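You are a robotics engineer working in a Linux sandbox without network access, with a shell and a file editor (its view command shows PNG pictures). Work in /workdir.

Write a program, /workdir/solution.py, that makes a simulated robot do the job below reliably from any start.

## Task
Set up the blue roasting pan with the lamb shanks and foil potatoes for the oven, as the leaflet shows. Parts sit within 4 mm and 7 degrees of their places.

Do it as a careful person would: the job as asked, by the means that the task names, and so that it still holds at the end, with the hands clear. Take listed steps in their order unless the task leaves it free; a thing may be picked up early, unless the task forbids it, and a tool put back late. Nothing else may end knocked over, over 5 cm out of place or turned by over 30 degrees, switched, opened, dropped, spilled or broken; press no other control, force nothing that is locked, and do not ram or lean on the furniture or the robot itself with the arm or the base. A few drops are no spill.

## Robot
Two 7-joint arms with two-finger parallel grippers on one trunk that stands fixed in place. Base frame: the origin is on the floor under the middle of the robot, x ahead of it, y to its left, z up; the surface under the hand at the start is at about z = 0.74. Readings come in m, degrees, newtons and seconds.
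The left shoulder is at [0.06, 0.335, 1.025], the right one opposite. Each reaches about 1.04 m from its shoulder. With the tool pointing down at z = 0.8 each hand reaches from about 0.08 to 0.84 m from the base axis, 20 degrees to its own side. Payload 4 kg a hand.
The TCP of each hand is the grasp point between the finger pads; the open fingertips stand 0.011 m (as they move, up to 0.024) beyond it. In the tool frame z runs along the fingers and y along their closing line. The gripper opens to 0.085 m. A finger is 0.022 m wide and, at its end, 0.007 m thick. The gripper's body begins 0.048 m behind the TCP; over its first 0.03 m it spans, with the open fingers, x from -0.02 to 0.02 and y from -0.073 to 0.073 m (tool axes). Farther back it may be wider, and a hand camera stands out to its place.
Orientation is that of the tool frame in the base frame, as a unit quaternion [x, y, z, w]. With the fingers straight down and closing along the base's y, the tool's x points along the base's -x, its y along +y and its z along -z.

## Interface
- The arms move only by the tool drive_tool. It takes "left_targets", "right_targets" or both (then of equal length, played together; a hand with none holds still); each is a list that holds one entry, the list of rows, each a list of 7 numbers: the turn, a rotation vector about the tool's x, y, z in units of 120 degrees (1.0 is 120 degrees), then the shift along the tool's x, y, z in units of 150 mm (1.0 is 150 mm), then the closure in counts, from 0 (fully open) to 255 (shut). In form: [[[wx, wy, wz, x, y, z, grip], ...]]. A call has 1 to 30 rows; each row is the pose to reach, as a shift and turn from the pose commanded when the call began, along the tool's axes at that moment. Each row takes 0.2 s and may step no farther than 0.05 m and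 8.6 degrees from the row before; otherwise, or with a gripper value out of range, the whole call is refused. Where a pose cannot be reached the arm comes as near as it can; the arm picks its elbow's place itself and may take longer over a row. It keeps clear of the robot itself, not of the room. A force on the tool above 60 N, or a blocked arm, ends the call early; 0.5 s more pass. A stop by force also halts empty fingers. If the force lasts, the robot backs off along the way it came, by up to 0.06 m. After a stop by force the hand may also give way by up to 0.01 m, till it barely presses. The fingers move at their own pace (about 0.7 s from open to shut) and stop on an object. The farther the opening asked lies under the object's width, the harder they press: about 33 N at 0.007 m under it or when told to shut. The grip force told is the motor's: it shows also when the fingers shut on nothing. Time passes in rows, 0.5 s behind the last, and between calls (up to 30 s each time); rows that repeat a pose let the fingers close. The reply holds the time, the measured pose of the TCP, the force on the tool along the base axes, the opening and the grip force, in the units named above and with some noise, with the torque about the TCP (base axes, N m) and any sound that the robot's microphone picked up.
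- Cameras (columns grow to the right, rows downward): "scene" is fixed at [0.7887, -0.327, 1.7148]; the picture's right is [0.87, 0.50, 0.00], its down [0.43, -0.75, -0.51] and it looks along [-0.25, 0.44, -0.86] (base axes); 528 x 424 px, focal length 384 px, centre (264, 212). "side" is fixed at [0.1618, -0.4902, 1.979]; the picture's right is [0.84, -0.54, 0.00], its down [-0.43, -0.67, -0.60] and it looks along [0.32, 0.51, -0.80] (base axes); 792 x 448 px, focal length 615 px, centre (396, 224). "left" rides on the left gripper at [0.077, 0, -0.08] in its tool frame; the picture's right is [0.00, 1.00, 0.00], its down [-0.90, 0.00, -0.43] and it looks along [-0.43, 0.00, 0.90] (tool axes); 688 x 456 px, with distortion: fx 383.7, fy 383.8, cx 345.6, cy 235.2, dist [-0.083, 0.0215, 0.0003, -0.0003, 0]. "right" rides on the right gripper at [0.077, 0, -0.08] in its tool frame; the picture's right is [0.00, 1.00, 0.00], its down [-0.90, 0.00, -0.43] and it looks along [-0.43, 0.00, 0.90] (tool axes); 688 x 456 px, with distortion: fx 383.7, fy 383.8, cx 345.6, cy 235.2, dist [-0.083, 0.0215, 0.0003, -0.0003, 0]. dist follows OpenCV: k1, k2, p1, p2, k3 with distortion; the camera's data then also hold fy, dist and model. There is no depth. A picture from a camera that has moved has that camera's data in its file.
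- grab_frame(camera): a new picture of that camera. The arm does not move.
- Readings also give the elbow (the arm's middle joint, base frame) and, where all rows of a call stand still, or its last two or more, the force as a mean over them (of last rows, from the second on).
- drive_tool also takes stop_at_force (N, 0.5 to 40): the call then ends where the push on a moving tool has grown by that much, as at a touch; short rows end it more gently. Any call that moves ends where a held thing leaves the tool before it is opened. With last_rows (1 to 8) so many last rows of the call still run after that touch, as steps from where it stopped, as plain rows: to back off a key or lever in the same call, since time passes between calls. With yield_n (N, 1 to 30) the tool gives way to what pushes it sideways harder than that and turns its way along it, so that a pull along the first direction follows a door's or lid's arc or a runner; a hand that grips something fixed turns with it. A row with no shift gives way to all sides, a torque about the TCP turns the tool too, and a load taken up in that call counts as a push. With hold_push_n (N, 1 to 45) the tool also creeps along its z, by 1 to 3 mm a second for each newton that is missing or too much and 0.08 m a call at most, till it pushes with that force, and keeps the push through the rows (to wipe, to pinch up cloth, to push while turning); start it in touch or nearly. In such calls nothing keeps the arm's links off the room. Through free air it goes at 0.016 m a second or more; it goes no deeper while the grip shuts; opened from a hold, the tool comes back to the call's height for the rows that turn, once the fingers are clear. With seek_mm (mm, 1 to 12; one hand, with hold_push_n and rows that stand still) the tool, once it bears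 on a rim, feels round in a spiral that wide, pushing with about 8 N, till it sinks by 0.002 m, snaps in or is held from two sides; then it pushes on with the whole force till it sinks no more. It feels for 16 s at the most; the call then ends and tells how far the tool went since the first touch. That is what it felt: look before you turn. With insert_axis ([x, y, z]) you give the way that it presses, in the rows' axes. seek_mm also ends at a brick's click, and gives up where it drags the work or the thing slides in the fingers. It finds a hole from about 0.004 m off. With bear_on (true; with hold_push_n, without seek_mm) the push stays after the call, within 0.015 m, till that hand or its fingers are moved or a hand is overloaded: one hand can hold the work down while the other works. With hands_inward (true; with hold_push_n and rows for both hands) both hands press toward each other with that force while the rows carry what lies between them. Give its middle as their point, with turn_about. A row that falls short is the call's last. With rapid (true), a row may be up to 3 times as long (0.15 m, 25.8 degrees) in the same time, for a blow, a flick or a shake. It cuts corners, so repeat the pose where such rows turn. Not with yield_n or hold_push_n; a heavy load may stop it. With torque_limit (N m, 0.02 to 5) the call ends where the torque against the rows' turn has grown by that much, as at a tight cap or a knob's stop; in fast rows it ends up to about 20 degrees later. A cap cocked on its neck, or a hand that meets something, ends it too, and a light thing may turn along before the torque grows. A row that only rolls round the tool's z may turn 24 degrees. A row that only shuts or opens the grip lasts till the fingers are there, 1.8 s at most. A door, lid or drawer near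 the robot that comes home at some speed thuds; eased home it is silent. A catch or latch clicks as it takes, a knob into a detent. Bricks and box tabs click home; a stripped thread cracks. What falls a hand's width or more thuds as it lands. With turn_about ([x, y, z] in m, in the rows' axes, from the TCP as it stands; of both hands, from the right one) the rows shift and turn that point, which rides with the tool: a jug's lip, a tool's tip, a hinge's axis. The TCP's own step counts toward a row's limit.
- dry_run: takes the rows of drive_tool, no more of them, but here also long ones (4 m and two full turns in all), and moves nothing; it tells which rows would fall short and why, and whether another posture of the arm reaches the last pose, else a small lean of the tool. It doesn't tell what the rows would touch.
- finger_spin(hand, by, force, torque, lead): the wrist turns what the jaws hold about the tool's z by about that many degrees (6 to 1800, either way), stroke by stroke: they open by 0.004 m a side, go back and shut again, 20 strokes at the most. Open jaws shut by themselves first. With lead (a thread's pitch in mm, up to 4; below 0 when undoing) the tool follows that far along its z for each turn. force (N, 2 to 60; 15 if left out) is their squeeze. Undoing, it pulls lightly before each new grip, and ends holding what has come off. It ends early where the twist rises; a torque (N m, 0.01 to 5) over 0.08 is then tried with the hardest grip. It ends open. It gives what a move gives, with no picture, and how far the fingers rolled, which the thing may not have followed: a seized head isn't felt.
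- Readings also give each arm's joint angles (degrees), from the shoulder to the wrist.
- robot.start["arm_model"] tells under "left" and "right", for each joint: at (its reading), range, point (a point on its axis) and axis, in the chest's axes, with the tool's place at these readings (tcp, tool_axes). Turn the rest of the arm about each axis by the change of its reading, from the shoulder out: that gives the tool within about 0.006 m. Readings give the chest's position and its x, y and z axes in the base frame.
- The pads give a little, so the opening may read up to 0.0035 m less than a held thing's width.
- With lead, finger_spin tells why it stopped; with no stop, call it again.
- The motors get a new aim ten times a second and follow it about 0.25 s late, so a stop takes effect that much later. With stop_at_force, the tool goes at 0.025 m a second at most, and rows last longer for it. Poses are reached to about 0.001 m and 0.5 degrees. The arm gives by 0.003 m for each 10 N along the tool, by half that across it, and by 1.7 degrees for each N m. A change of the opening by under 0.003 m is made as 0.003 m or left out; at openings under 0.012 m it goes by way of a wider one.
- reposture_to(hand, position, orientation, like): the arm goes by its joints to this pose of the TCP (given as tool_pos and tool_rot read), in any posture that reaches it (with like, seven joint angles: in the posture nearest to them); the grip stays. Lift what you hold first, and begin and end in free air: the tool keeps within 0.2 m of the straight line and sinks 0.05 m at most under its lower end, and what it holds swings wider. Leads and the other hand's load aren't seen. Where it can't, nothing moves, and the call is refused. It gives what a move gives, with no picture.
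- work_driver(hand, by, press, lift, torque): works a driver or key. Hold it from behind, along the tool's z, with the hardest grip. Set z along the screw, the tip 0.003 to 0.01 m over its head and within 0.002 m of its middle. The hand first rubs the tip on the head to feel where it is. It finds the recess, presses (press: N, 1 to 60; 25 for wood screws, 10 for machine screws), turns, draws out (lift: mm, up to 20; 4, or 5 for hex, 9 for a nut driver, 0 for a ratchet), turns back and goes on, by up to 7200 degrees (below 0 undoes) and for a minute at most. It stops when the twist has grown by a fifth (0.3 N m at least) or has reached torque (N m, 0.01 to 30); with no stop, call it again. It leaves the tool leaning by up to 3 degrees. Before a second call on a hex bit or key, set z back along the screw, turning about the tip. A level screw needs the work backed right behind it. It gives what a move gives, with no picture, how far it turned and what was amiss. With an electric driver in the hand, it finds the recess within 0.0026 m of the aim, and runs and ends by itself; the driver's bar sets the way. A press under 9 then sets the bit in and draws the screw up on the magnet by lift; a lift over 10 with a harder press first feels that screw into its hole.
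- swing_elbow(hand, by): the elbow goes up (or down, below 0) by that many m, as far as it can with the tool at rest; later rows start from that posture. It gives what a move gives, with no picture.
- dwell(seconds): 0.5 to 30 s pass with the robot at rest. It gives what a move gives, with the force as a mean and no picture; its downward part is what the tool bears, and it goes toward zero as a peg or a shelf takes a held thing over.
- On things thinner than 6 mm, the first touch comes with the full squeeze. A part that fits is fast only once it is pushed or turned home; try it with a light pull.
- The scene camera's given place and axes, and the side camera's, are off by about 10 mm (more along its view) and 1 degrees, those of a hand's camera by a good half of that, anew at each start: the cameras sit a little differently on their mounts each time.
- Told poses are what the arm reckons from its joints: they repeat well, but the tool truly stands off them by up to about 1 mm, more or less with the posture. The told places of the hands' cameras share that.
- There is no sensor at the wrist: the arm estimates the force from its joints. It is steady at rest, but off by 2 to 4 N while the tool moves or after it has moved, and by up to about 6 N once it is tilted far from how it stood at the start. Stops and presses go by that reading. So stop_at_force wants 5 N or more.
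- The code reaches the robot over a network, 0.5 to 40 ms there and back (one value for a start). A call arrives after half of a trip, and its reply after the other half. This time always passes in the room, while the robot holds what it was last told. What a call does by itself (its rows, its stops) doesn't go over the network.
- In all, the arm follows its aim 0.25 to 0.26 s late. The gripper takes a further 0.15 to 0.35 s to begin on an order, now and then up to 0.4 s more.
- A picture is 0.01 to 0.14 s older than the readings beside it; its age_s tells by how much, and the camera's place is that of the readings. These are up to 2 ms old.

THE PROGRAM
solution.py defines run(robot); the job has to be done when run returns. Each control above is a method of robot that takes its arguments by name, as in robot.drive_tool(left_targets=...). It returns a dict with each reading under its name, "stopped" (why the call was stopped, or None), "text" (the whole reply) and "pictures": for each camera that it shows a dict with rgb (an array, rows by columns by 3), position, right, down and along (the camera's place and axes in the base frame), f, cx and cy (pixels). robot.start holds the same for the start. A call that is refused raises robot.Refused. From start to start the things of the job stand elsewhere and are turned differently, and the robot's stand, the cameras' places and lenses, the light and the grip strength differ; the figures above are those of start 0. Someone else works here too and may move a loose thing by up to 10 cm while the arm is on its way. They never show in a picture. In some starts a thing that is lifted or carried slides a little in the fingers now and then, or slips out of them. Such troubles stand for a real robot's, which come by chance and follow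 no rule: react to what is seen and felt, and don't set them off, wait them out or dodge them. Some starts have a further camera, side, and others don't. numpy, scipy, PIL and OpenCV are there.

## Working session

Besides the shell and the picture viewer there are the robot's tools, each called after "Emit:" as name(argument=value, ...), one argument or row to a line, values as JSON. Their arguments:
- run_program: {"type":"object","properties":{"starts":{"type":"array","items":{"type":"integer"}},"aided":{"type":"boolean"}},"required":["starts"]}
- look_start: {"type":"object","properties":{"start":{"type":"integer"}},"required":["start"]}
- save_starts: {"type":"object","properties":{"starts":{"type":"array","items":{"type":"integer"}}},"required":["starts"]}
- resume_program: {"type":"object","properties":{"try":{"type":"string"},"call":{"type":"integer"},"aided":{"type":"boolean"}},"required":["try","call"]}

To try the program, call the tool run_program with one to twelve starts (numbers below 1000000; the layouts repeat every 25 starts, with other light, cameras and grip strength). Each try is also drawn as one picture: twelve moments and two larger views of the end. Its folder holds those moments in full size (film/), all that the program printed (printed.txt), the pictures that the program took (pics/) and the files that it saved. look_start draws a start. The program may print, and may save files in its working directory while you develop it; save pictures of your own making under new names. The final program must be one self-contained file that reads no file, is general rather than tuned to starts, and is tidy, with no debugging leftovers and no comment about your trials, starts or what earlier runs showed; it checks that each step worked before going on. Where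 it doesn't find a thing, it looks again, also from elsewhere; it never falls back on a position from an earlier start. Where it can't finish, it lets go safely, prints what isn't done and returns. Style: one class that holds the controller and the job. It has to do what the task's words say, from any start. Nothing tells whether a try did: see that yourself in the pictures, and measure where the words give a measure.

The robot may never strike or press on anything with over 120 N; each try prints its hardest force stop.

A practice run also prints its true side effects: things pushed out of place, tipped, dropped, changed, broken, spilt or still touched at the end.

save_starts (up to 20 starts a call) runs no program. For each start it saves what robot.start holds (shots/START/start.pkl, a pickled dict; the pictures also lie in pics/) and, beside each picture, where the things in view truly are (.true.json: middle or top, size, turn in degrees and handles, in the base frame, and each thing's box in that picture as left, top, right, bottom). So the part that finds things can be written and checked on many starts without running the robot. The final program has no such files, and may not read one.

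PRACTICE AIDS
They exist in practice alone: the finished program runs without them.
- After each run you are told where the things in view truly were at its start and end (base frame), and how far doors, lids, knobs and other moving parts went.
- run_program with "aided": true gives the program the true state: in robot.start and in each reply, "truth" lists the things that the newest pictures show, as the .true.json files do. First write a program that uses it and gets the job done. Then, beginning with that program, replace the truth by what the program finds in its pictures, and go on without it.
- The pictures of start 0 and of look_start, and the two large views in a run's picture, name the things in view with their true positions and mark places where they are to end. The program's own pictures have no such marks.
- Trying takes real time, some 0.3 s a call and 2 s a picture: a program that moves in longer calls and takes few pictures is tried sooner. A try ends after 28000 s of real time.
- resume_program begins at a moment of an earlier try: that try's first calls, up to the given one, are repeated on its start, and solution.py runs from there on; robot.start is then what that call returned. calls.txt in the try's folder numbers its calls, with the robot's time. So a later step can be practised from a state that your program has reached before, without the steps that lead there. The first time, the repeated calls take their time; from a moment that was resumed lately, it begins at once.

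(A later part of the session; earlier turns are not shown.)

```bash
cd /workdir; cat src/p5_job.py
```

```text
# ---------------------------------------------------------------- the job

class Stuck(Exception):
    """The job cannot go on."""


class RoastingJob:
    """Drives the left arm and its camera, keeps track of the parts, and works through the leaflet."""

    def __init__(self, robot):
        self.robot = robot
        self.reply = robot.start
        self.opening = OPEN
        self.leeway = BRUSH
        self.mount = np.eye(4)
        self.overview = []
        self.wood = self.pan = self.rim = self.top = self.bare = self.held = self.last_seen = None
        self.room = self.fixtures = [box((-1000, 2000), (-2000, 2000), (0, TABLE / MM))]
        self.seats = [Record(kind=kind, place=place, yaw=yaw, pose=None, part=None, tries=0)
                      for kind, place, yaw in SEATS]
        self.parts = [Record(kind=kind, pose=None, picture=None, failed=[])
                      for kind in KINDS for seat in self.seats if seat.kind == kind]

    def run(self):
        try:
            self.get_ready()
            self.calibrate()
            self.survey()
            self.fill_seats()
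            for _ in range(3):
                self.review()
                if not self.open_seats():
                    break
                self.fill_seats()
        except (Stuck, self.robot.Refused) as reason:
            print(f"Cannot go on: {reason}")
        finally:
            self.withdraw()
        for seat in self.open_seats():
            print(f"Not done: the {seat.kind} is not in its place at {seat.place[:2]} mm from the pan's middle.")
        if not self.open_seats():
            print("The pan is set up as the leaflet shows.")

    # ------------------------------------------------------------ moving

    def tool(self):
        pose = frame(self.reply["left_tool_pos"])
        pose[:3, :3] = Rotation.from_quat(self.reply["left_tool_rot"]).as_matrix()
        return pose

    def stance(self):
        """The tool's stance, with the yaw counted as the wrist is wound."""
        return stance_of(self.tool(), bearing(self.tool()[:3, 3]) - self.reply["left_joint angles"][6])

    def drive(self, poses, **options):
        back, rows = inverse(self.tool()), []
        self.last_seen = None
        for pose in poses:
            turn = Rotation.from_matrix((back @ pose)[:3, :3]).as_rotvec(degrees=True)
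            rows.append(np.r_[turn / 120, (back @ pose)[:3, 3] / 0.15, 255 * (1 - self.opening / OPEN)].tolist())
        self.reply = self.robot.drive_tool(left_targets=[rows], **options)
        return not self.reply["stopped"]

    def follow(self, stances, step, **options):
        """Goes through the stances; False if something stopped the arm on its way."""
        path = path_through([self.stance()] + stances, step)
        for first in range(0, len(path), 20):
            rows = path_through([self.stance()] + path[first:first + 20], step)
            if not self.drive([pose_of(stance) for stance in rows], **options):
                return False
        return True

    def move(self, goal, step=0.02, **options):
        return self.follow([eased(stance_of(goal, self.stance()[3]))], step, **options)

    def slide_through(self, poses, **options):
        self.follow([stance_of(pose, self.stance()[3]) for pose in poses], 4 * MM, **options)

    def set_fingers(self, opening):
        self.opening = opening
        self.drive([self.tool()])

    def travel(self, goal, load=None):
        """Goes up, across and down to the goal, by way of open space if the direct way is tight."""
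        start, end = self.stance(), eased(stance_of(goal, bearing(goal[:3, 3])))
        height = TABLE + 0.13 if load is None else max(start[2], end[2])
        up, over = (eased(np.r_[stance[:2], max(stance[2], height), stance[3:]]) for stance in (start, end))
        way = [up, over, end]
        if self.top:
            limits = [self.pan[0, 3], self.top.left - 0.17]
            detour = [np.r_[np.minimum(stance[:2], limits), stance[2:]] for stance in (up, over)]
            points = hand_points(OPEN) if load is None else np.vstack([hand_points(OPEN), load])
            gaps = [gap(apply(pose_of(stance), points), self.room) for stance in path_through([up, over], 0.03)]
            if min(gaps) < 0.02 and norm(up - over) > 0.05:
                way = [up, *detour, over, end]
        return self.follow(way, 0.04 if load is None else 0.025)

    def get_ready(self):
        """Parks the right arm, and brings the left one into a posture that serves the whole top."""
        self.robot.reposture_to(hand="right", position=[0.35, -0.42, 1.08], orientation=[1, 0, 0, 0],
                                like=[-15, 0, 0, 100, 0, 80, 15])
        pose = pose_of([0.5, SHOULDER[1], 1.08, 0, 18, 0])
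        self.reply = self.robot.reposture_to(hand="left", position=pose[:3, 3].tolist(), like=[0, 15, 0, 95, 0, 55, 0],
                                             orientation=Rotation.from_matrix(pose[:3, :3]).as_quat().tolist())

    def withdraw(self):
        try:
            if self.held:
                self.put_back(*self.held)
            self.travel(pose_of([0.45, SHOULDER[1], 1.05, 0, 10, 0]))
        except self.robot.Refused as reason:
            print(f"The arm stays where it is: {reason}")

    # ------------------------------------------------------------ looking

    def snap(self):
        self.reply = self.robot.dwell(seconds=0.5)
        shot = self.robot.grab_frame(camera="left")["pictures"]["left"]
        picture = develop(shot, self.tool(), min(self.reply["left_opening"], OPEN))
        picture.pose = picture.told @ self.mount
        return picture

    def look_at(self, target, distance=0.24, slant=(0, 0)):
        """A picture from straight above the target, or at a slant, as nearly as reach and room allow."""
        options = itertools.product((0, 30, -30, 60, -60, 90, -90), range(-30, 41, 10), range(-30, 31, 10))
        for turn, *more in sorted(options, key=lambda option: norm(option[1:]) + 0.12 * abs(option[0])):
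            yaw = bearing(target) + turn
            pose = aimed_at(target, distance, yaw, 25 * towards(yaw)[:2] + slant + more)
            if reachable(pose) and gap(apply(pose, hand_points(OPEN)), self.room) > 0.025:
                self.opening = OPEN
                self.travel(pose)
                break
        return self.snap()

    def look_round(self, offsets, distance):
        return [self.look_at(self.pan[:3, 3] + [x, y, 0], distance) for x, y in offsets]

    def calibrate(self):
        """Finds the pan, and on it both its exact place and how the camera sits on the hand."""
        pictures = []
        for x, y in FIRST_LOOKS:
            self.travel(pose_of([x, y, 1.1, 0, 28, 0]))
            pictures.append(self.snap())
            top = at_height(spread_over(range(400, 600, 10), range(0, 600, 10)), TABLE)
            self.wood = np.nanmedian(np.vstack([tones_at(picture, top) for picture in pictures]), axis=0)
            rough = pan_in(colour_map(pictures, self.wood, "blue", (0.35, 1.0, -0.2, 0.8), TABLE + 0.045))
            if rough is not None and self.measure_pan(rough, pictures):
                return
        raise Stuck("the pan is not to be seen")

    def measure_pan(self, rough, pictures):
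        for yaw, lean, distance in ((0, 25, 0.3), (-80, 12, 0.28), (80, 12, 0.28), (0, 0, 0.22)):
            self.travel(aimed_at(rough[:3, 3], distance, yaw, (lean, 0)))
            pictures.append(self.snap())
        fit = fit_outline(pictures[-5:], [PAN_LINING], PAN_WALLS,
                          lambda u, picture: inverse(nudged(picture.told, u[6:])) @ nudged(rough, u[:6]),
                          [0.01, 0.01, 0.001, 2, 0, 0, 0.006, 0.006, 0.009, 0.7, 0.7, 0.7], (30, 20, 10, 5),
                          swell=8 * MM, cue=BLUE_RIM)
        if fit.match < 0.5:
            return False
        self.mount = nudged(np.eye(4), fit.unknowns[6:])
        for picture in pictures:
            picture.pose = picture.told @ self.mount
        pan = moved_to(nudged(rough, fit.unknowns[:6]), [*nudged(rough, fit.unknowns[:6])[:2, 3], rough[2, 3]])

        def shows_frame(pose):
            return known_mean(np.array([likeness("blue", tones_at(picture, apply(pose, PAN_FRAME)) - self.wood)
                                        for picture in pictures]))

        self.set_pan(max(pan, pan @ frame(yaw=180), key=shows_frame))
        self.overview = pictures[-5:]
        self.rim = self.measure_rim(self.pan)
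        return self.rim is not None

    def set_pan(self, pose):
        self.pan = pose
        self.room = self.fixtures + placed(pose, PAN_WALLS + PAN_HANDLES)
        for seat in self.seats:
            seat.pose = pose @ frame(np.array(seat.place) * MM, seat.yaw)

    def measure_rim(self, guess):
        """The pan's pose near a guess, from a look at its rim, or None if it is not there."""
        fit = fit_outline([self.look_at(guess[:3, 3], 0.3)], [PAN_RIM], [PAN_RIM],
                          lambda u, picture: inverse(picture.pose) @ nudged(guess, u),
                          [0.01, 0.01, 0.002, 3, 0, 0], (40, 20, 10, 5), swell=8 * MM, cue=-BLUE_RIM)
        return nudged(guess, fit.unknowns * [1, 1, 0, 1, 0, 0]) if fit.match > 0.45 else None

    def track_pan(self):
        """Checks where the pan stands. If it has slid, its seats and all that lies in it have gone along."""
        rim = self.measure_rim(self.rim)
        if rim is None:
            pictures = self.look_round(PAN_QUARTERS, 0.4)
            rough = pan_in(colour_map(pictures, self.wood, "blue", self.top.area, TABLE + 0.045))
            if rough is not None:
                rim = self.measure_rim(min(rough, rough @ frame(yaw=180), key=lambda pose: norm(pose - self.pan)))
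        if rim is None:
            raise Stuck("the pan is not to be seen")
        if norm(apply(rim, PAN_RIM.corners) - apply(self.rim, PAN_RIM.corners), axis=1).max() > SLID:
            slide, self.rim = rim @ inverse(self.rim), rim
            for part in self.others():
                if self.in_pan(part.pose):
                    part.pose = slide @ part.pose
            self.set_pan(slide @ self.pan)

    def measure_room(self):
        """Finds where the top ends: at its front edge, at the wall on the left, and at the leaflet behind the pan."""
        x, y = self.pan[:2, 3]
        front = x - 0.12 - end_of_top(self.overview, self.wood, np.array([x - 0.12, y, TABLE]), 180, 0.5, 0.6)
        left = y + 0.16 + end_of_top(self.overview, self.wood, np.array([x - 0.15, y + 0.16, TABLE]), 90, 0.5, 0.6)
        back = x + 0.11 + end_of_top(self.overview, self.wood, np.array([x + 0.11, y + 0.03, TABLE]), 0, 0.16, 0.2)
        self.top = Record(front=front, left=left, right=y - 0.56, area=(front + 0.006, x + 0.345, y - 0.62, left))
        wall = box((0, 1500), ((left + WALL_GAP) / MM, 2000), (700, 2000))
        leaflet, far_corner = (solid([(back / MM + dx, side / MM, TABLE / MM + dz) for side in sides
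                                      for dx, dz in ((-4, 0), (136, 270), (220, 0))])
                               for sides in ((y - 0.215, left), (y - 1.0, y - 0.51)))
        self.fixtures[1:] = [wall, leaflet, far_corner]
        self.set_pan(self.pan)

    def survey(self):
        """Looks over the top for the parts."""
        self.measure_room()
        self.overview += self.look_round(SURVEY, 0.4)
        self.measure_room()
        for part in self.parts:
            part.pose = self.recognise(part, self.overview, self.top.area, LIKELY)
        for part in self.parts:
            if part.pose is None:
                self.locate(part)
        seen, self.bare = (colour_map(self.overview, self.wood, "wood", self.top.area, TABLE, blockers)
                           for blockers in ((), solids_of(self.others())))
        self.bare.cells[np.isfinite(seen.cells) & np.isnan(self.bare.cells)] = 1

    # ------------------------------------------------------------ finding and measuring

    def in_pan(self, pose, margin=0.0):
        return (np.abs(apply(inverse(self.pan), pose[:3, 3])[:2]) < np.array([0.107, 0.15]) + margin).all()

    def others(self, *parts):
        return [other for other in self.parts if other.pose is not None and not any(other is part for part in parts)]

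    def obstacles(self, *parts):
        return self.room + solids_of(self.others(*parts))

    def lying(self, kind, pose, picture):
        """The pose, flat and at the height of what it lies on: the pan's floor, the rack, the board or the top."""
        if self.in_pan(pose):
            floor = PAN_FLOOR + (RACK_FLOOR if kind == "potato" and apply(inverse(self.pan), pose[:3, 3])[1] < 0 else 0)
        else:
            ring = at_height(oval(42, 42, 24) + pose[:2, 3], TABLE + BOARD)
            tone = tones_at(picture, ring) - self.wood
            floor = BOARD if np.nansum(likeness("red", tone)) > np.nansum(likeness("wood", tone)) else 0
        return resting(KINDS[kind], pose, TABLE + floor)

    def clash(self, kind, pose):
        """How far a thing at this pose would reach through the top, the pan's floor or its wall."""
        corners = np.vstack([piece.corners for piece in placed(inverse(self.pan) @ pose, kind.solids)])
        outside = (np.abs(corners[:, :2]) - [0.105, 0.148]).max(axis=1)
        under = np.where(outside < 0, 0, -PAN_FLOOR) - corners[:, 2]
        low = outside[corners[:, 2] < 0.04]
        return max(under.max(), min(low.max(initial=0), -low.min(initial=0)))

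    def measure(self, part, guess, pictures, tumbled=False, level=False):
        """The part's pose near a guess, and how well the pictures agree with it (0 to 1).

        With level, it keeps the height and tilt of the guess.
        """
        kind, foil = KINDS[part.kind], part.kind == "potato"
        if foil and not self.in_pan(guess):
            pose = None if tumbled else fit_foil(pictures[0], self.wood, guess)
            return (guess, 0.0) if pose is None else (pose, 0.9)
        units = [MM, MM, 0, 1, 0, 0] if level else [MM, MM, MM, 1, 1, 1]
        spread = np.array(kind.tumbled if tumbled else kind.spread) * units
        posture, blockers = posture_of(kind, guess), self.obstacles(part)[1:]
        fit = fit_outline(pictures, posture.edges, kind.solids,
                          lambda u, picture: inverse(picture.pose) @ nudged_level(guess, u), spread,
                          (36, 22, 12, 6) if tumbled else (14, 6), blockers,
                          cue=DARK_RIM if foil else None, rim=posture is kind.side)
        pose = nudged_level(guess, fit.unknowns)
        colour = np.nan_to_num(colour_share(pictures[0], self.wood, kind, pose, blockers), nan=0.4)
        possible = ramp(self.clash(kind, pose), 25 * MM, 5 * MM)
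        return pose, fit.match * min(1.0, fit.share / 0.35) * ramp(colour, 0.1, 0.5) * possible

    def seeds(self, part, pictures, area, guess):
        """Rough poses at which the part may be: where its colour and shape show, at the guess, in a seat nearby."""
< truncated lines 287-465 >
...e=place,
                                      start=part.pose, goal=goal))
        around = self.obstacles(part, *ignoring)
        own = placed(start, kind.solids)
        lowest = min(piece.corners[:, 2].min() for piece in own)
        before = around + own + placed(frame([*start[:2, 3], lowest]), [box((-90, 90), (-90, 90), (-20, 0))])
        best = Record(cost=np.inf)
        for option in sorted(options, key=lambda option: option.cost):
            if option.cost >= best.cost:
                break
            after, letting_go = around + placed(option.goal, kind.solids), raised(option.place, option.grip.drop)
            cost, option.release = roomiest(letting_go, option.grip, after, self.leeway)
            option.cost += cost
            if option.cost < best.cost:
                cost, option.opening = roomiest(option.pick, option.grip, before, self.leeway)
                option.cost += cost
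            if option.cost < best.cost:
                lifts = [raised(pose, rise) for pose in (option.pick, letting_go) for rise in (0.012, 0.03)]
                option.cost += crowding(lifts, option.grip.width, around, self.leeway) / 2
                best = min(best, option, key=lambda option: option.cost)
        return best if best.cost < np.inf else None

    def plan_into(self, part, seat, ignoring=()):
        """The plan for a seat, if no loose part lies in it."""
        kind = KINDS[part.kind]
        loose = solids_of(other for other in self.others(part, *ignoring) if not self.seat_of(other))
        if gap(apply(seat.pose, surface(kind.solids, 6 * MM)), loose) < -self.leeway - 0.6 * MM:
            return None
        return self.plan(part, [seat.pose], ignoring=ignoring)

    def clearance(self, part, pose):
        return gap(apply(pose, surface(KINDS[part.kind].solids, 12 * MM)), self.obstacles(part)[1:], 0.07)

    def turn_to_go(self, part):
        """How far a shank has to be turned to point as the leaflet shows; the other parts fit either way round."""
        return 0 if KINDS[part.kind].stencil.twofold else wrap(heading(self.pan[:3, 0]) - heading(part.pose[:3, 0]))

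    def bare_spots(self, part, turn=0):
        """The two nearest poses on the bare top at which a part, turned by so much, has room all round it."""
        wood = cv2.blur(np.nan_to_num(self.bare.cells).astype(np.float32), (9, 9)) > 0.5
        margins = cv2.distanceTransform(np.pad(wood, 1).astype(np.uint8), cv2.DIST_L2, 3)[1:-1, 1:-1] * CELL
        kind, corner = KINDS[part.kind], np.array([self.bare.xs[0], self.bare.ys[0]])
        flat, points = resting(kind, frame(yaw=turn) @ part.pose, TABLE), surface(kind.solids, 12 * MM)

        def free(spot):
            cells = np.clip((apply(spot, points)[:, :2] - corner) // CELL, 0, np.array(wood.shape) - 1).astype(int)
            return margins[tuple(cells.T)].min() > 0.025 and self.clearance(part, spot) > 0.033

        places = itertools.product(np.arange(self.top.front + 0.14, self.pan[0, 3] + 0.05, 0.025),
                                   np.arange(self.top.right + 0.1, self.top.left - 0.12, 0.025), [flat[2, 3]])
        spots = [moved_to(flat, place) for place in places]
        spots = [spot for spot in spots if apart(spot, part.pose) > 0.06]
        return list(itertools.islice(filter(free, sorted(spots, key=lambda spot: apart(spot, part.pose))), 2))

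    # ------------------------------------------------------------ handling

    def holding(self, plan):
        return self.reply["left_opening"] > 0.25 * plan.grip.width

    def firm(self, plan):
        """Whether the fingers still hold the part where it has the planned width."""
        return abs(self.reply["left_opening"] - plan.grip.width) < 0.002 + 0.1 * plan.grip.width

    def back_off(self):
        self.move(self.tool() @ frame([0, 0, -HOVER]), step=0.012)

    def close_in(self, part, plan):
        """Brings the fingers to a part, unless a look from close by shows that it has been moved."""
        kind = KINDS[part.kind]
        self.opening = plan.opening
        self.travel(plan.pick @ frame([0, 0, -HOVER]))
        if angle_between(self.tool(), plan.pick) > 6:
            return False
        if kind.fitted or not self.in_pan(part.pose):
            picture = self.snap()
            pose, match = self.measure(part, part.pose, [picture])
            if match < LIKELY * kind.match or apart(pose, part.pose) > 9 * MM:
                return False
            part.pose = self.measure(part, part.pose, [part.picture, picture], level=True)[0]
            plan.pick = steadied(kind, part.pose) @ plan.hold
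        self.move(plan.pick @ frame([0, 0, -0.04]))
        self.move(plan.pick, stop_at_force=10)
        return True

    def take(self, part, plan):
        if self.close_in(part, plan):
            if norm((self.tool() - plan.pick)[:3, 3]) < 4 * MM:
                self.set_fingers(0)
                if self.firm(plan):
                    self.held = part, plan
                    return True
                self.set_fingers(plan.opening)
            self.back_off()
        part.failed.append(plan)
        return False

    def carry(self, part, plan, place):
        """Brings what the hand holds to above a place, higher if it dangles; False if it has slipped out."""
        load = apply(inverse(plan.hold), surface(KINDS[part.kind].solids, 12 * MM))

        def lifted(pose):
            height = TABLE + CARRY + (0 if self.firm(plan) else 0.06)
            return raised(pose, max(0, height - apply(pose, load)[:, 2].min()))

        for _ in range(4):
            arrived = self.move(lifted(self.tool())) and self.holding(plan) and self.travel(lifted(place), load)
            if arrived or not self.holding(plan):
                break
        return arrived and self.holding(plan)

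    def lower(self, part, plan, place, drop=0):
        """Lowers what the hand holds until it bears, or to the drop above that; False if it stays too high."""
        def short():
            return self.tool()[2, 3] - place[2, 3]

        kind = KINDS[part.kind]
        bottom = raised(place, -2 * MM if kind.fitted else -6 * MM)
        arrived = self.move(raised(place, drop or 8 * MM), stop_at_force=8)
        if drop:
            return short() < drop + 4 * MM
        if arrived:
            self.move(bottom, step=1.6 * MM, stop_at_force=6)
        if short() > 2.5 * MM and self.holding(plan):
            if not (kind.fitted and self.in_pan(place)):
                self.move(bottom, step=1.6 * MM, stop_at_force=7)
            elif short() < 9 * MM:
                down = (self.tool()[:3, :3].T @ [0, 0, -1]).tolist()
                self.drive([self.tool()] * 2, hold_push_n=12, seek_mm=4, insert_axis=down)
        if short() > 9 * MM:
            return False
        if not kind.fitted and self.holding(plan):
            # What has slid in leaning fingers bears early, and lies aside by a matching amount.
            slide = UP - place[2, 1] * place[:3, 1]
            aside = shifted(place, slide / slide[2] * short())
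            self.drive([raised(self.tool(), 3 * MM), raised(aside, 3 * MM), raised(aside, 1.5 * MM)])
        return True

    def let_go(self, part, plan, opening):
        part.pose = self.tool() @ inverse(plan.hold)
        self.set_fingers(min(max(opening, self.reply["left_opening"] + 3.3 * MM), OPEN))
        self.held = None
        self.back_off()

    def put_back(self, part, plan):
        """Sets what the hand holds down where it came from, or on the bare top if that was the pan."""
        spots = self.bare_spots(part) if self.in_pan(part.pose) else []
        place = shifted(plan.pick, (spots[0] - part.pose)[:3, 3]) if spots else plan.pick
        if self.carry(part, plan, place):
            self.lower(part, plan, place)
        self.let_go(part, plan, plan.opening)

    def check(self, part):
        """Looks what has come of handling a part."""
        self.track_pan()
        self.locate(part)

    def transfer(self, part, plan):
        """Lifts a part to its goal, and looks where it has come to lie."""
        if self.take(part, plan):
            above = self.carry(part, plan, plan.place) and self.firm(plan)
            if above and KINDS[part.kind].entry and self.in_pan(plan.goal):
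                way = [plan.goal @ step @ inverse(plan.goal) @ plan.place for step in KINDS[part.kind].entry]
                self.slide_through(way, stop_at_force=12)
            if above and self.lower(part, plan, plan.place, plan.grip.drop) or not self.holding(plan):
                self.let_go(part, plan, plan.release)
            else:
                part.failed.append(plan)
                self.put_back(part, plan)
                self.review()
        self.check(part)

    def draw(self, part, goals, grips, lift=1.5 * MM):
        """Moves a part to one of the goals, lifting it only a little; False if there is no room for that."""
        plan = self.plan(part, goals, grips)
        if plan is None:
            return False
        if self.take(part, plan):
            way = [raised(plan.pick, lift), raised(plan.place, lift), raised(plan.place, 0.5 * MM)]
            self.slide_through(way, stop_at_force=20)
            self.let_go(part, plan, plan.release)
        self.check(part)
        return True

    def nudge(self, part, seat):
        """Slides home a part that lies flat and just off its seat; False if it cannot be done."""
        kind = KINDS[part.kind]
        near = apart(part.pose, seat.pose) < 15 * MM and abs(part.pose - seat.pose)[2, 3] < 4 * MM
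        return near and len(kind.pinches) > 0 and seat.tries % 4 > 0 and self.draw(part, [seat.pose], kind.pinches)

    def put_aside(self, part):
        """Moves a part to where it has room, and turns a shank a good part of its way.

        One that cannot be carried off makes a short hop to where it has more room, or is nearer.
        """
        for turn in dict.fromkeys(np.clip(self.turn_to_go(part), -limit, limit) for limit in (90, 45, 0)):
            plan = self.plan(part, self.bare_spots(part, turn))
            if plan:
                self.transfer(part, plan)
                return True
        if not KINDS[part.kind].hops or self.in_pan(part.pose):
            return False
        ways = [[self.lying(part.kind, shifted(part.pose, distance * towards(angle)), part.picture)
                 for distance in (0.02, 0.045)] for angle in range(-180, 180, 45)]
        goals = [way[-1] for way in ways if min(self.clearance(part, pose) for pose in way) > -2 * MM]
        goals.sort(key=lambda goal: 0.4 * norm(goal[:3, 3] - SHOULDER) - self.clearance(part, goal))
        return any(self.draw(part, [goal], KINDS[part.kind].hops, HOP) for goal in goals[:3])

    def stand_up(self, part):
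        """Rolls a thin part that lies flat on its side back on to its foot; False if there is no room for that."""
        kind = KINDS[part.kind]
        if posture_of(kind, part.pose) is kind or askew(kind, part.pose) > 4:
            return False
        arc = kind.side.arc @ frame(yaw=heading(-part.pose[:3, 2]) - 90)[:3, :3].T
        plan = self.plan(part, [shifted(steadied(kind, part.pose), arc[-1] + [0, 0, 2 * MM])], kind.side.presses)
        if plan is None:
            return False
        if self.close_in(part, plan):
            if not self.move(raised(plan.pick, -5.5 * MM), step=1 * MM, stop_at_force=5):
                self.move(raised(self.tool(), -2.2 * MM))
            self.drive([shifted(self.tool(), shift) for shift in arc])
            self.back_off()
        self.check(part)
        return True

    # ------------------------------------------------------------ the steps

    def fill_seats(self):
        while self.open_seats():
            self.work_on(self.open_seats()[0])

    def work_on(self, seat):
        """Makes one attempt at a seat: the nearest thing to do for it is done, and its outcome is measured."""
        seat.tries += 1
        if seat.tries > 14:
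            raise Stuck(f"the {seat.kind} will not go into its place")
        loose = [part for part in self.parts if part.kind == seat.kind and not self.seat_of(part)]
        part = min(loose, key=lambda part: (not self.in_pan(part.pose), apart(part.pose, seat.pose)))
        if len(loose) > 1 and not self.in_pan(part.pose):
            part = self.easiest(loose, seat)
        if self.last_seen is not part:
            self.locate(part)
        if self.seat_of(part):
            return
        if KINDS[part.kind].fitted and tilt(part.pose) > 6 and (self.stand_up(part) or self.put_aside(part)):
            return
        if not self.nudge(part, seat):
            plan = self.plan_into(part, seat)
            if plan:
                self.transfer(part, plan)
            elif not self.make_way(part, seat):
                self.leeway += MM
                self.last_seen = None
                return
        self.leeway = BRUSH

    def easiest(self, parts, seat):
        """The part to take next: the one nearest to the wall, unless another is much easier to take."""
        parts = sorted(parts, key=lambda part: -part.pose[1, 3])
        costs = []
        for part in parts:
            plan = self.plan_into(part, seat)
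            costs.append(plan.cost if plan else 1000 + 100 * len(part.failed) + part.pose[1, 3])
            if costs[-1] < 130:
                break
        return parts[np.argmin(costs)]

    def make_way(self, part, seat):
        """Moves a part to where it is easier to take, or else moves what is in the way; False if nothing can be."""
        spots, ideal = self.bare_spots(part), self.bare_spots(part, self.turn_to_go(part))
        stand_ins = [Record(kind=part.kind, pose=spot, failed=[]) for spot in ideal]
        if any(self.plan_into(stand_in, seat, [part]) for stand_in in stand_ins):
            if self.put_aside(part):
                return True

            def freed(others):
                return self.plan(part, spots, ignoring=others)
        else:
            def freed(others):
                return self.plan_into((stand_ins + [part])[0], seat, others + [part])

        def distance(other):
            return min(apart(other.pose, part.pose), apart(other.pose, seat.pose))

        near = [other for other in self.others(part)
                if distance(other) < 0.18 and not (KINDS[other.kind].fitted and self.seat_of(other))]
        near.sort(key=lambda other: (self.seat_of(other) is not None, distance(other)))
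        for other in [other for other in near if freed([other])] or (near if freed(near) else []):
            self.locate(other)
            if self.put_aside(other):
                return True
        return False

    def review(self):
        """Looks at both halves of the pan once more; a part that has shifted loses its seat."""
        self.track_pan()
        for y in (0.076, -0.077):
            self.refresh(self.look_at(apply(self.pan, [0, y, 0.028])), self.parts)


def run(robot):
    RoastingJob(robot).run()
```

```bash
cd /workdir; sed -n 285,468p src/p5_job.py
```

```text
    def seeds(self, part, pictures, area, guess):
        """Rough poses at which the part may be: where its colour and shape show, at the guess, in a seat nearby."""
        kind, blockers = KINDS[part.kind], self.obstacles(part)[1:]
        plan = colour_map(pictures, self.wood, kind.colour, area, TABLE + kind.level, blockers)
        seeds = best_matches(plan, kind.stencil, 8 if kind.side else 5)
        if kind.side:
            postures = [frame()] + [frame(yaw=yaw, roll=kind.side.roll) for yaw in (0, 180)]
            seeds += [(pose @ posture, score)
                      for pose, score in best_matches(plan, kind.side.stencil, 3) for posture in postures]
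        seeds.sort(key=lambda seed: -seed[1])
        if guess is not None:
            seeds += [(guess, 0)] + [(seat.pose, 0) for seat in self.open_seats(part) if apart(seat.pose, guess) < 0.1]
            if part.kind == "potato" and self.in_pan(guess, 0.05):
                plan = colour_map(pictures, self.wood, "bright", self.area_round(self.pan, 0.15), plan.height, blockers)
                seeds += [(pose, 0) for pose, _ in best_matches(plan, RIM_STENCIL, 8) if self.in_pan(pose)]
        return seeds

    def recognise(self, part, pictures, area, certainty, guess=None, refuted=()):
        """The pose in the area at which the pictures show the part best, or None if none has that certainty.

        A part that does not lie flat anywhere is tried as having tumbled on to something.
        """
        kind, blockers, finds = KINDS[part.kind], self.obstacles(part)[1:], []

        def attempt(seed, showing, score=0.0, tumbled=False):
            pose, match = self.measure(part, seed, showing, tumbled)
            if part.kind == "potato" and not self.in_pan(pose):
                match = max(match * (1 + 0.1 * score), 0.44 * score)
            possible = pose[1, 3] > self.top.right and gap(pose[None, :3, 3], blockers) > 8 * MM
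            if possible and sum(apart(pose, place) < 0.02 for place in refuted) < 2:
                merit = match - 0.07 * tumbled - (0 if guess is None else min(apart(pose, guess), 0.1))
                finds.append(Record(pose=pose, match=match, merit=merit, seed=seed, showing=showing))
                finds.sort(key=lambda find: -find.merit)

        for seed, score in self.seeds(part, pictures, area, guess):
            showing = sorted((picture for picture in pictures if shows(picture, seed[:3, 3])),
                             key=lambda picture: apart(picture.pose, seed))[:2]
            if showing:
                attempt(self.lying(part.kind, seed, showing[0]), showing, score)
                if seed is guess:
                    attempt(seed, showing, tumbled=askew(kind, seed) > 4)
        if finds and finds[0].match < kind.match + 0.12:
            for find, (rise, *leans) in itertools.product(finds[:4], kind.perches):
                sight = find.showing[0].pose[:3, 3] - find.seed[:3, 3]
                seed = nudged_level(shifted(find.seed, sight * rise * MM / sight[2]), [0, 0, 0, 0, *leans])
                attempt(seed, find.showing, tumbled=True)
        return finds[0].pose if finds and finds[0].match > certainty * kind.match else None

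    def searches(self, pose):
        """Ever wider sets of pictures in which to search for a part that was last known at this pose."""
        if pose is not None:
            if self.in_pan(pose, 0.05):
                for offset in PAN_QUARTERS:
                    yield self.look_round([offset], 0.26)
            yield [self.look_at(pose[:3, 3], 0.38)]
        for offsets in (SURVEY, WIDER_SURVEY):
            pictures = self.look_round(offsets, 0.4)
            yield pictures
            yield pictures

    def locate(self, part):
        """Measures a part from straight above; where it is not there, searches for it."""
        last, guess, refuted = part.pose, part.pose, []
        searches = self.searches(last)
        part.pose = None
        while len(refuted) < 14:
            if guess is None:
                pictures = next(searches, None)
                if pictures is None:
                    break
                guess = self.recognise(part, pictures, self.top.area, LIKELY, last, refuted)
                continue
            picture = self.look_at(guess[:3, 3], 0.24 + 0.02 * (len(refuted) % 2))
            self.refresh(picture, self.others(part))
            found = self.recognise(part, [picture], self.area_round(guess), 1.0, guess)
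            if found is not None and apart(found, guess) < 0.03:
                part.pose, part.picture = self.refine(part, found, picture), picture
                self.last_seen = part
                self.book(part)
                return
            refuted.append(guess)
            if found is None:
                found = self.recognise(part, [picture], self.area_round(guess), LIKELY, guess, refuted + [guess])
            guess = found
        raise Stuck(f"a {part.kind} is not to be found")

    def lies_flat(self, part, pose, picture):
        height = abs(pose - self.lying(part.kind, pose, picture))[2, 3]
        return askew(KINDS[part.kind], pose) < 5 and height < 4.5 * MM

    def refine(self, part, pose, picture):
        """The pose of a part that a picture shows from above, brought into line with what it lies on."""
        pose, pictures = self.sunk(part, pose, picture), [picture]
        fitted = KINDS[part.kind].fitted and self.in_pan(pose)
        perched = abs(pose - self.lying(part.kind, pose, picture))[2, 3] > 6 * MM
        if tilt(pose) > 4 or perched or fitted and part.failed:
            across = towards(heading(pose[:3, 0]) + 90)[:2]
            pictures += [self.look_at(pose[:3, 3], 0.24, slant * across) for slant in (-28, 28)]
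            pose = self.sunk(part, self.measure_tumbled(part, pose, pictures), picture)
        if not self.lies_flat(part, pose, picture):
            return pose
        return self.measure(part, self.lying(part.kind, pose, picture), pictures, level=not fitted)[0]

    def sunk(self, part, pose, picture):
        """The pose of a potato let down on to what is under it, as its outline tells its height poorly."""
        if part.kind == "potato":
            flat, points, below = self.lying(part.kind, pose, picture), surface([POTATO], 5 * MM), self.obstacles(part)
            while pose[2, 3] > flat[2, 3] and gap(apply(raised(pose, -MM), points), below[1:]) > -3 * MM:
                pose = raised(pose, -MM)
            if pose[2, 3] < flat[2, 3] + 2 * MM:
                return flat
        return pose

    def measure_tumbled(self, part, pose, pictures):
        """The pose of a part that does not stand level, from pictures taken from above and from either side.

        A pose in which it lies flat is the likelier, and one in which handling it has failed the less likely.
        """
        def merit(pose, match):
            doubts = sum(apart(pose, plan.start) < 0.015 and abs(tilt(pose) - tilt(plan.start)) < 12
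                         for plan in part.failed)
            return match + 0.1 * self.lies_flat(part, pose, pictures[0]) - 0.04 * doubts

        guesses = [pose]
        if KINDS[part.kind].side:
            guesses += [pose @ frame(roll=roll - roll_of(pose)) for roll in (-100, -65, -30, 0, 30, 65, 100)]
        guesses = [self.measure(part, guess, pictures, True)[0] for guess in guesses]
        finds = [self.measure(part, guess, pictures, True) for guess in guesses]
        return max(finds, key=lambda find: merit(*find))[0]

    def area_round(self, pose, half=0.22):
        (x, y), area = pose[:2, 3], self.top.area
        return max(x - half, area[0]), min(x + half, area[1]), y - half, min(y + half, area[3])

    def refresh(self, picture, parts):
        """Measures afresh those parts that the picture shows from above; one that has shifted loses its seat."""
        for part in parts:
            if apart(picture.pose, part.pose) < 0.09 and shows(picture, part.pose[:3, 3], 70):
                kind, seat = KINDS[part.kind], self.seat_of(part)
                pose, match = self.measure(part, part.pose, [picture], level=True)
                if match > LIKELY * kind.match:
                    part.pose = pose
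                if seat and (match < LIKELY * kind.match or not self.sits(part, seat, FAIR + 0.2 * MM)):
                    seat.part = None

    # ------------------------------------------------------------ keeping track of the seats

    def open_seats(self, part=None):
        return [seat for seat in self.seats
                if (seat.part is None or seat.part is part) and (part is None or seat.kind == part.kind)]

    def seat_of(self, part):
        return next((seat for seat in self.seats if seat.part is part), None)

    def sits(self, part, seat, limit):
        """Whether a part is within this distance of its seat, and within a matching angle."""
        offset = inverse(seat.pose) @ part.pose
        turn = wrap(heading(offset[:3, 0]), 180 if KINDS[part.kind].stencil.twofold else 360)
        off = max(norm(offset[:2, 3]), abs(turn) * 0.55 * MM, tilt(offset) * 0.45 * MM)
        return off < limit and abs(offset[2, 3]) < 5 * MM

    def book(self, part):
        for seat in self.open_seats(part):
            seat.part = part if self.sits(part, seat, SNUG if seat.tries < 6 else FAIR) else None

    # ------------------------------------------------------------ planning

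    def plan(self, part, goals, grips=None, ignoring=()):
        """The easiest way to take a part and to let it go at one of the goals, or None if there is no room."""
        kind = KINDS[part.kind]
        flips = [frame(yaw=yaw) for yaw in ((0, 180) if kind.stencil.twofold else (0,))]
        start = steadied(kind, part.pose)
        options = []
        for grip, flip, goal, other_flip in itertools.product(grips or kind.grips, flips, goals, flips):
            pick, place = start @ flip @ grip.pose, goal @ other_flip @ grip.pose
            if not all(reachable(pose) and reachable(raised(pose, 0.075), 0.025) for pose in (pick, place)):
                continue
            turns = twist(pick), twist(place)
            if norm(turns, np.inf) < TWIST and (not grips or abs(turns[0] - turns[1]) < 45):
                cost = grip.cost + 0.05 * norm(turns, 1) + 40 * sum(grip is plan.grip for plan in part.failed)
                options.append(Record(cost=cost, grip=grip, hold=flip @ grip.pose, pick=pick, place=place,
                                      start=part.pose, goal=goal))
        around = self.obstacles(part, *ignoring)
        own = placed(start, kind.solids)
```

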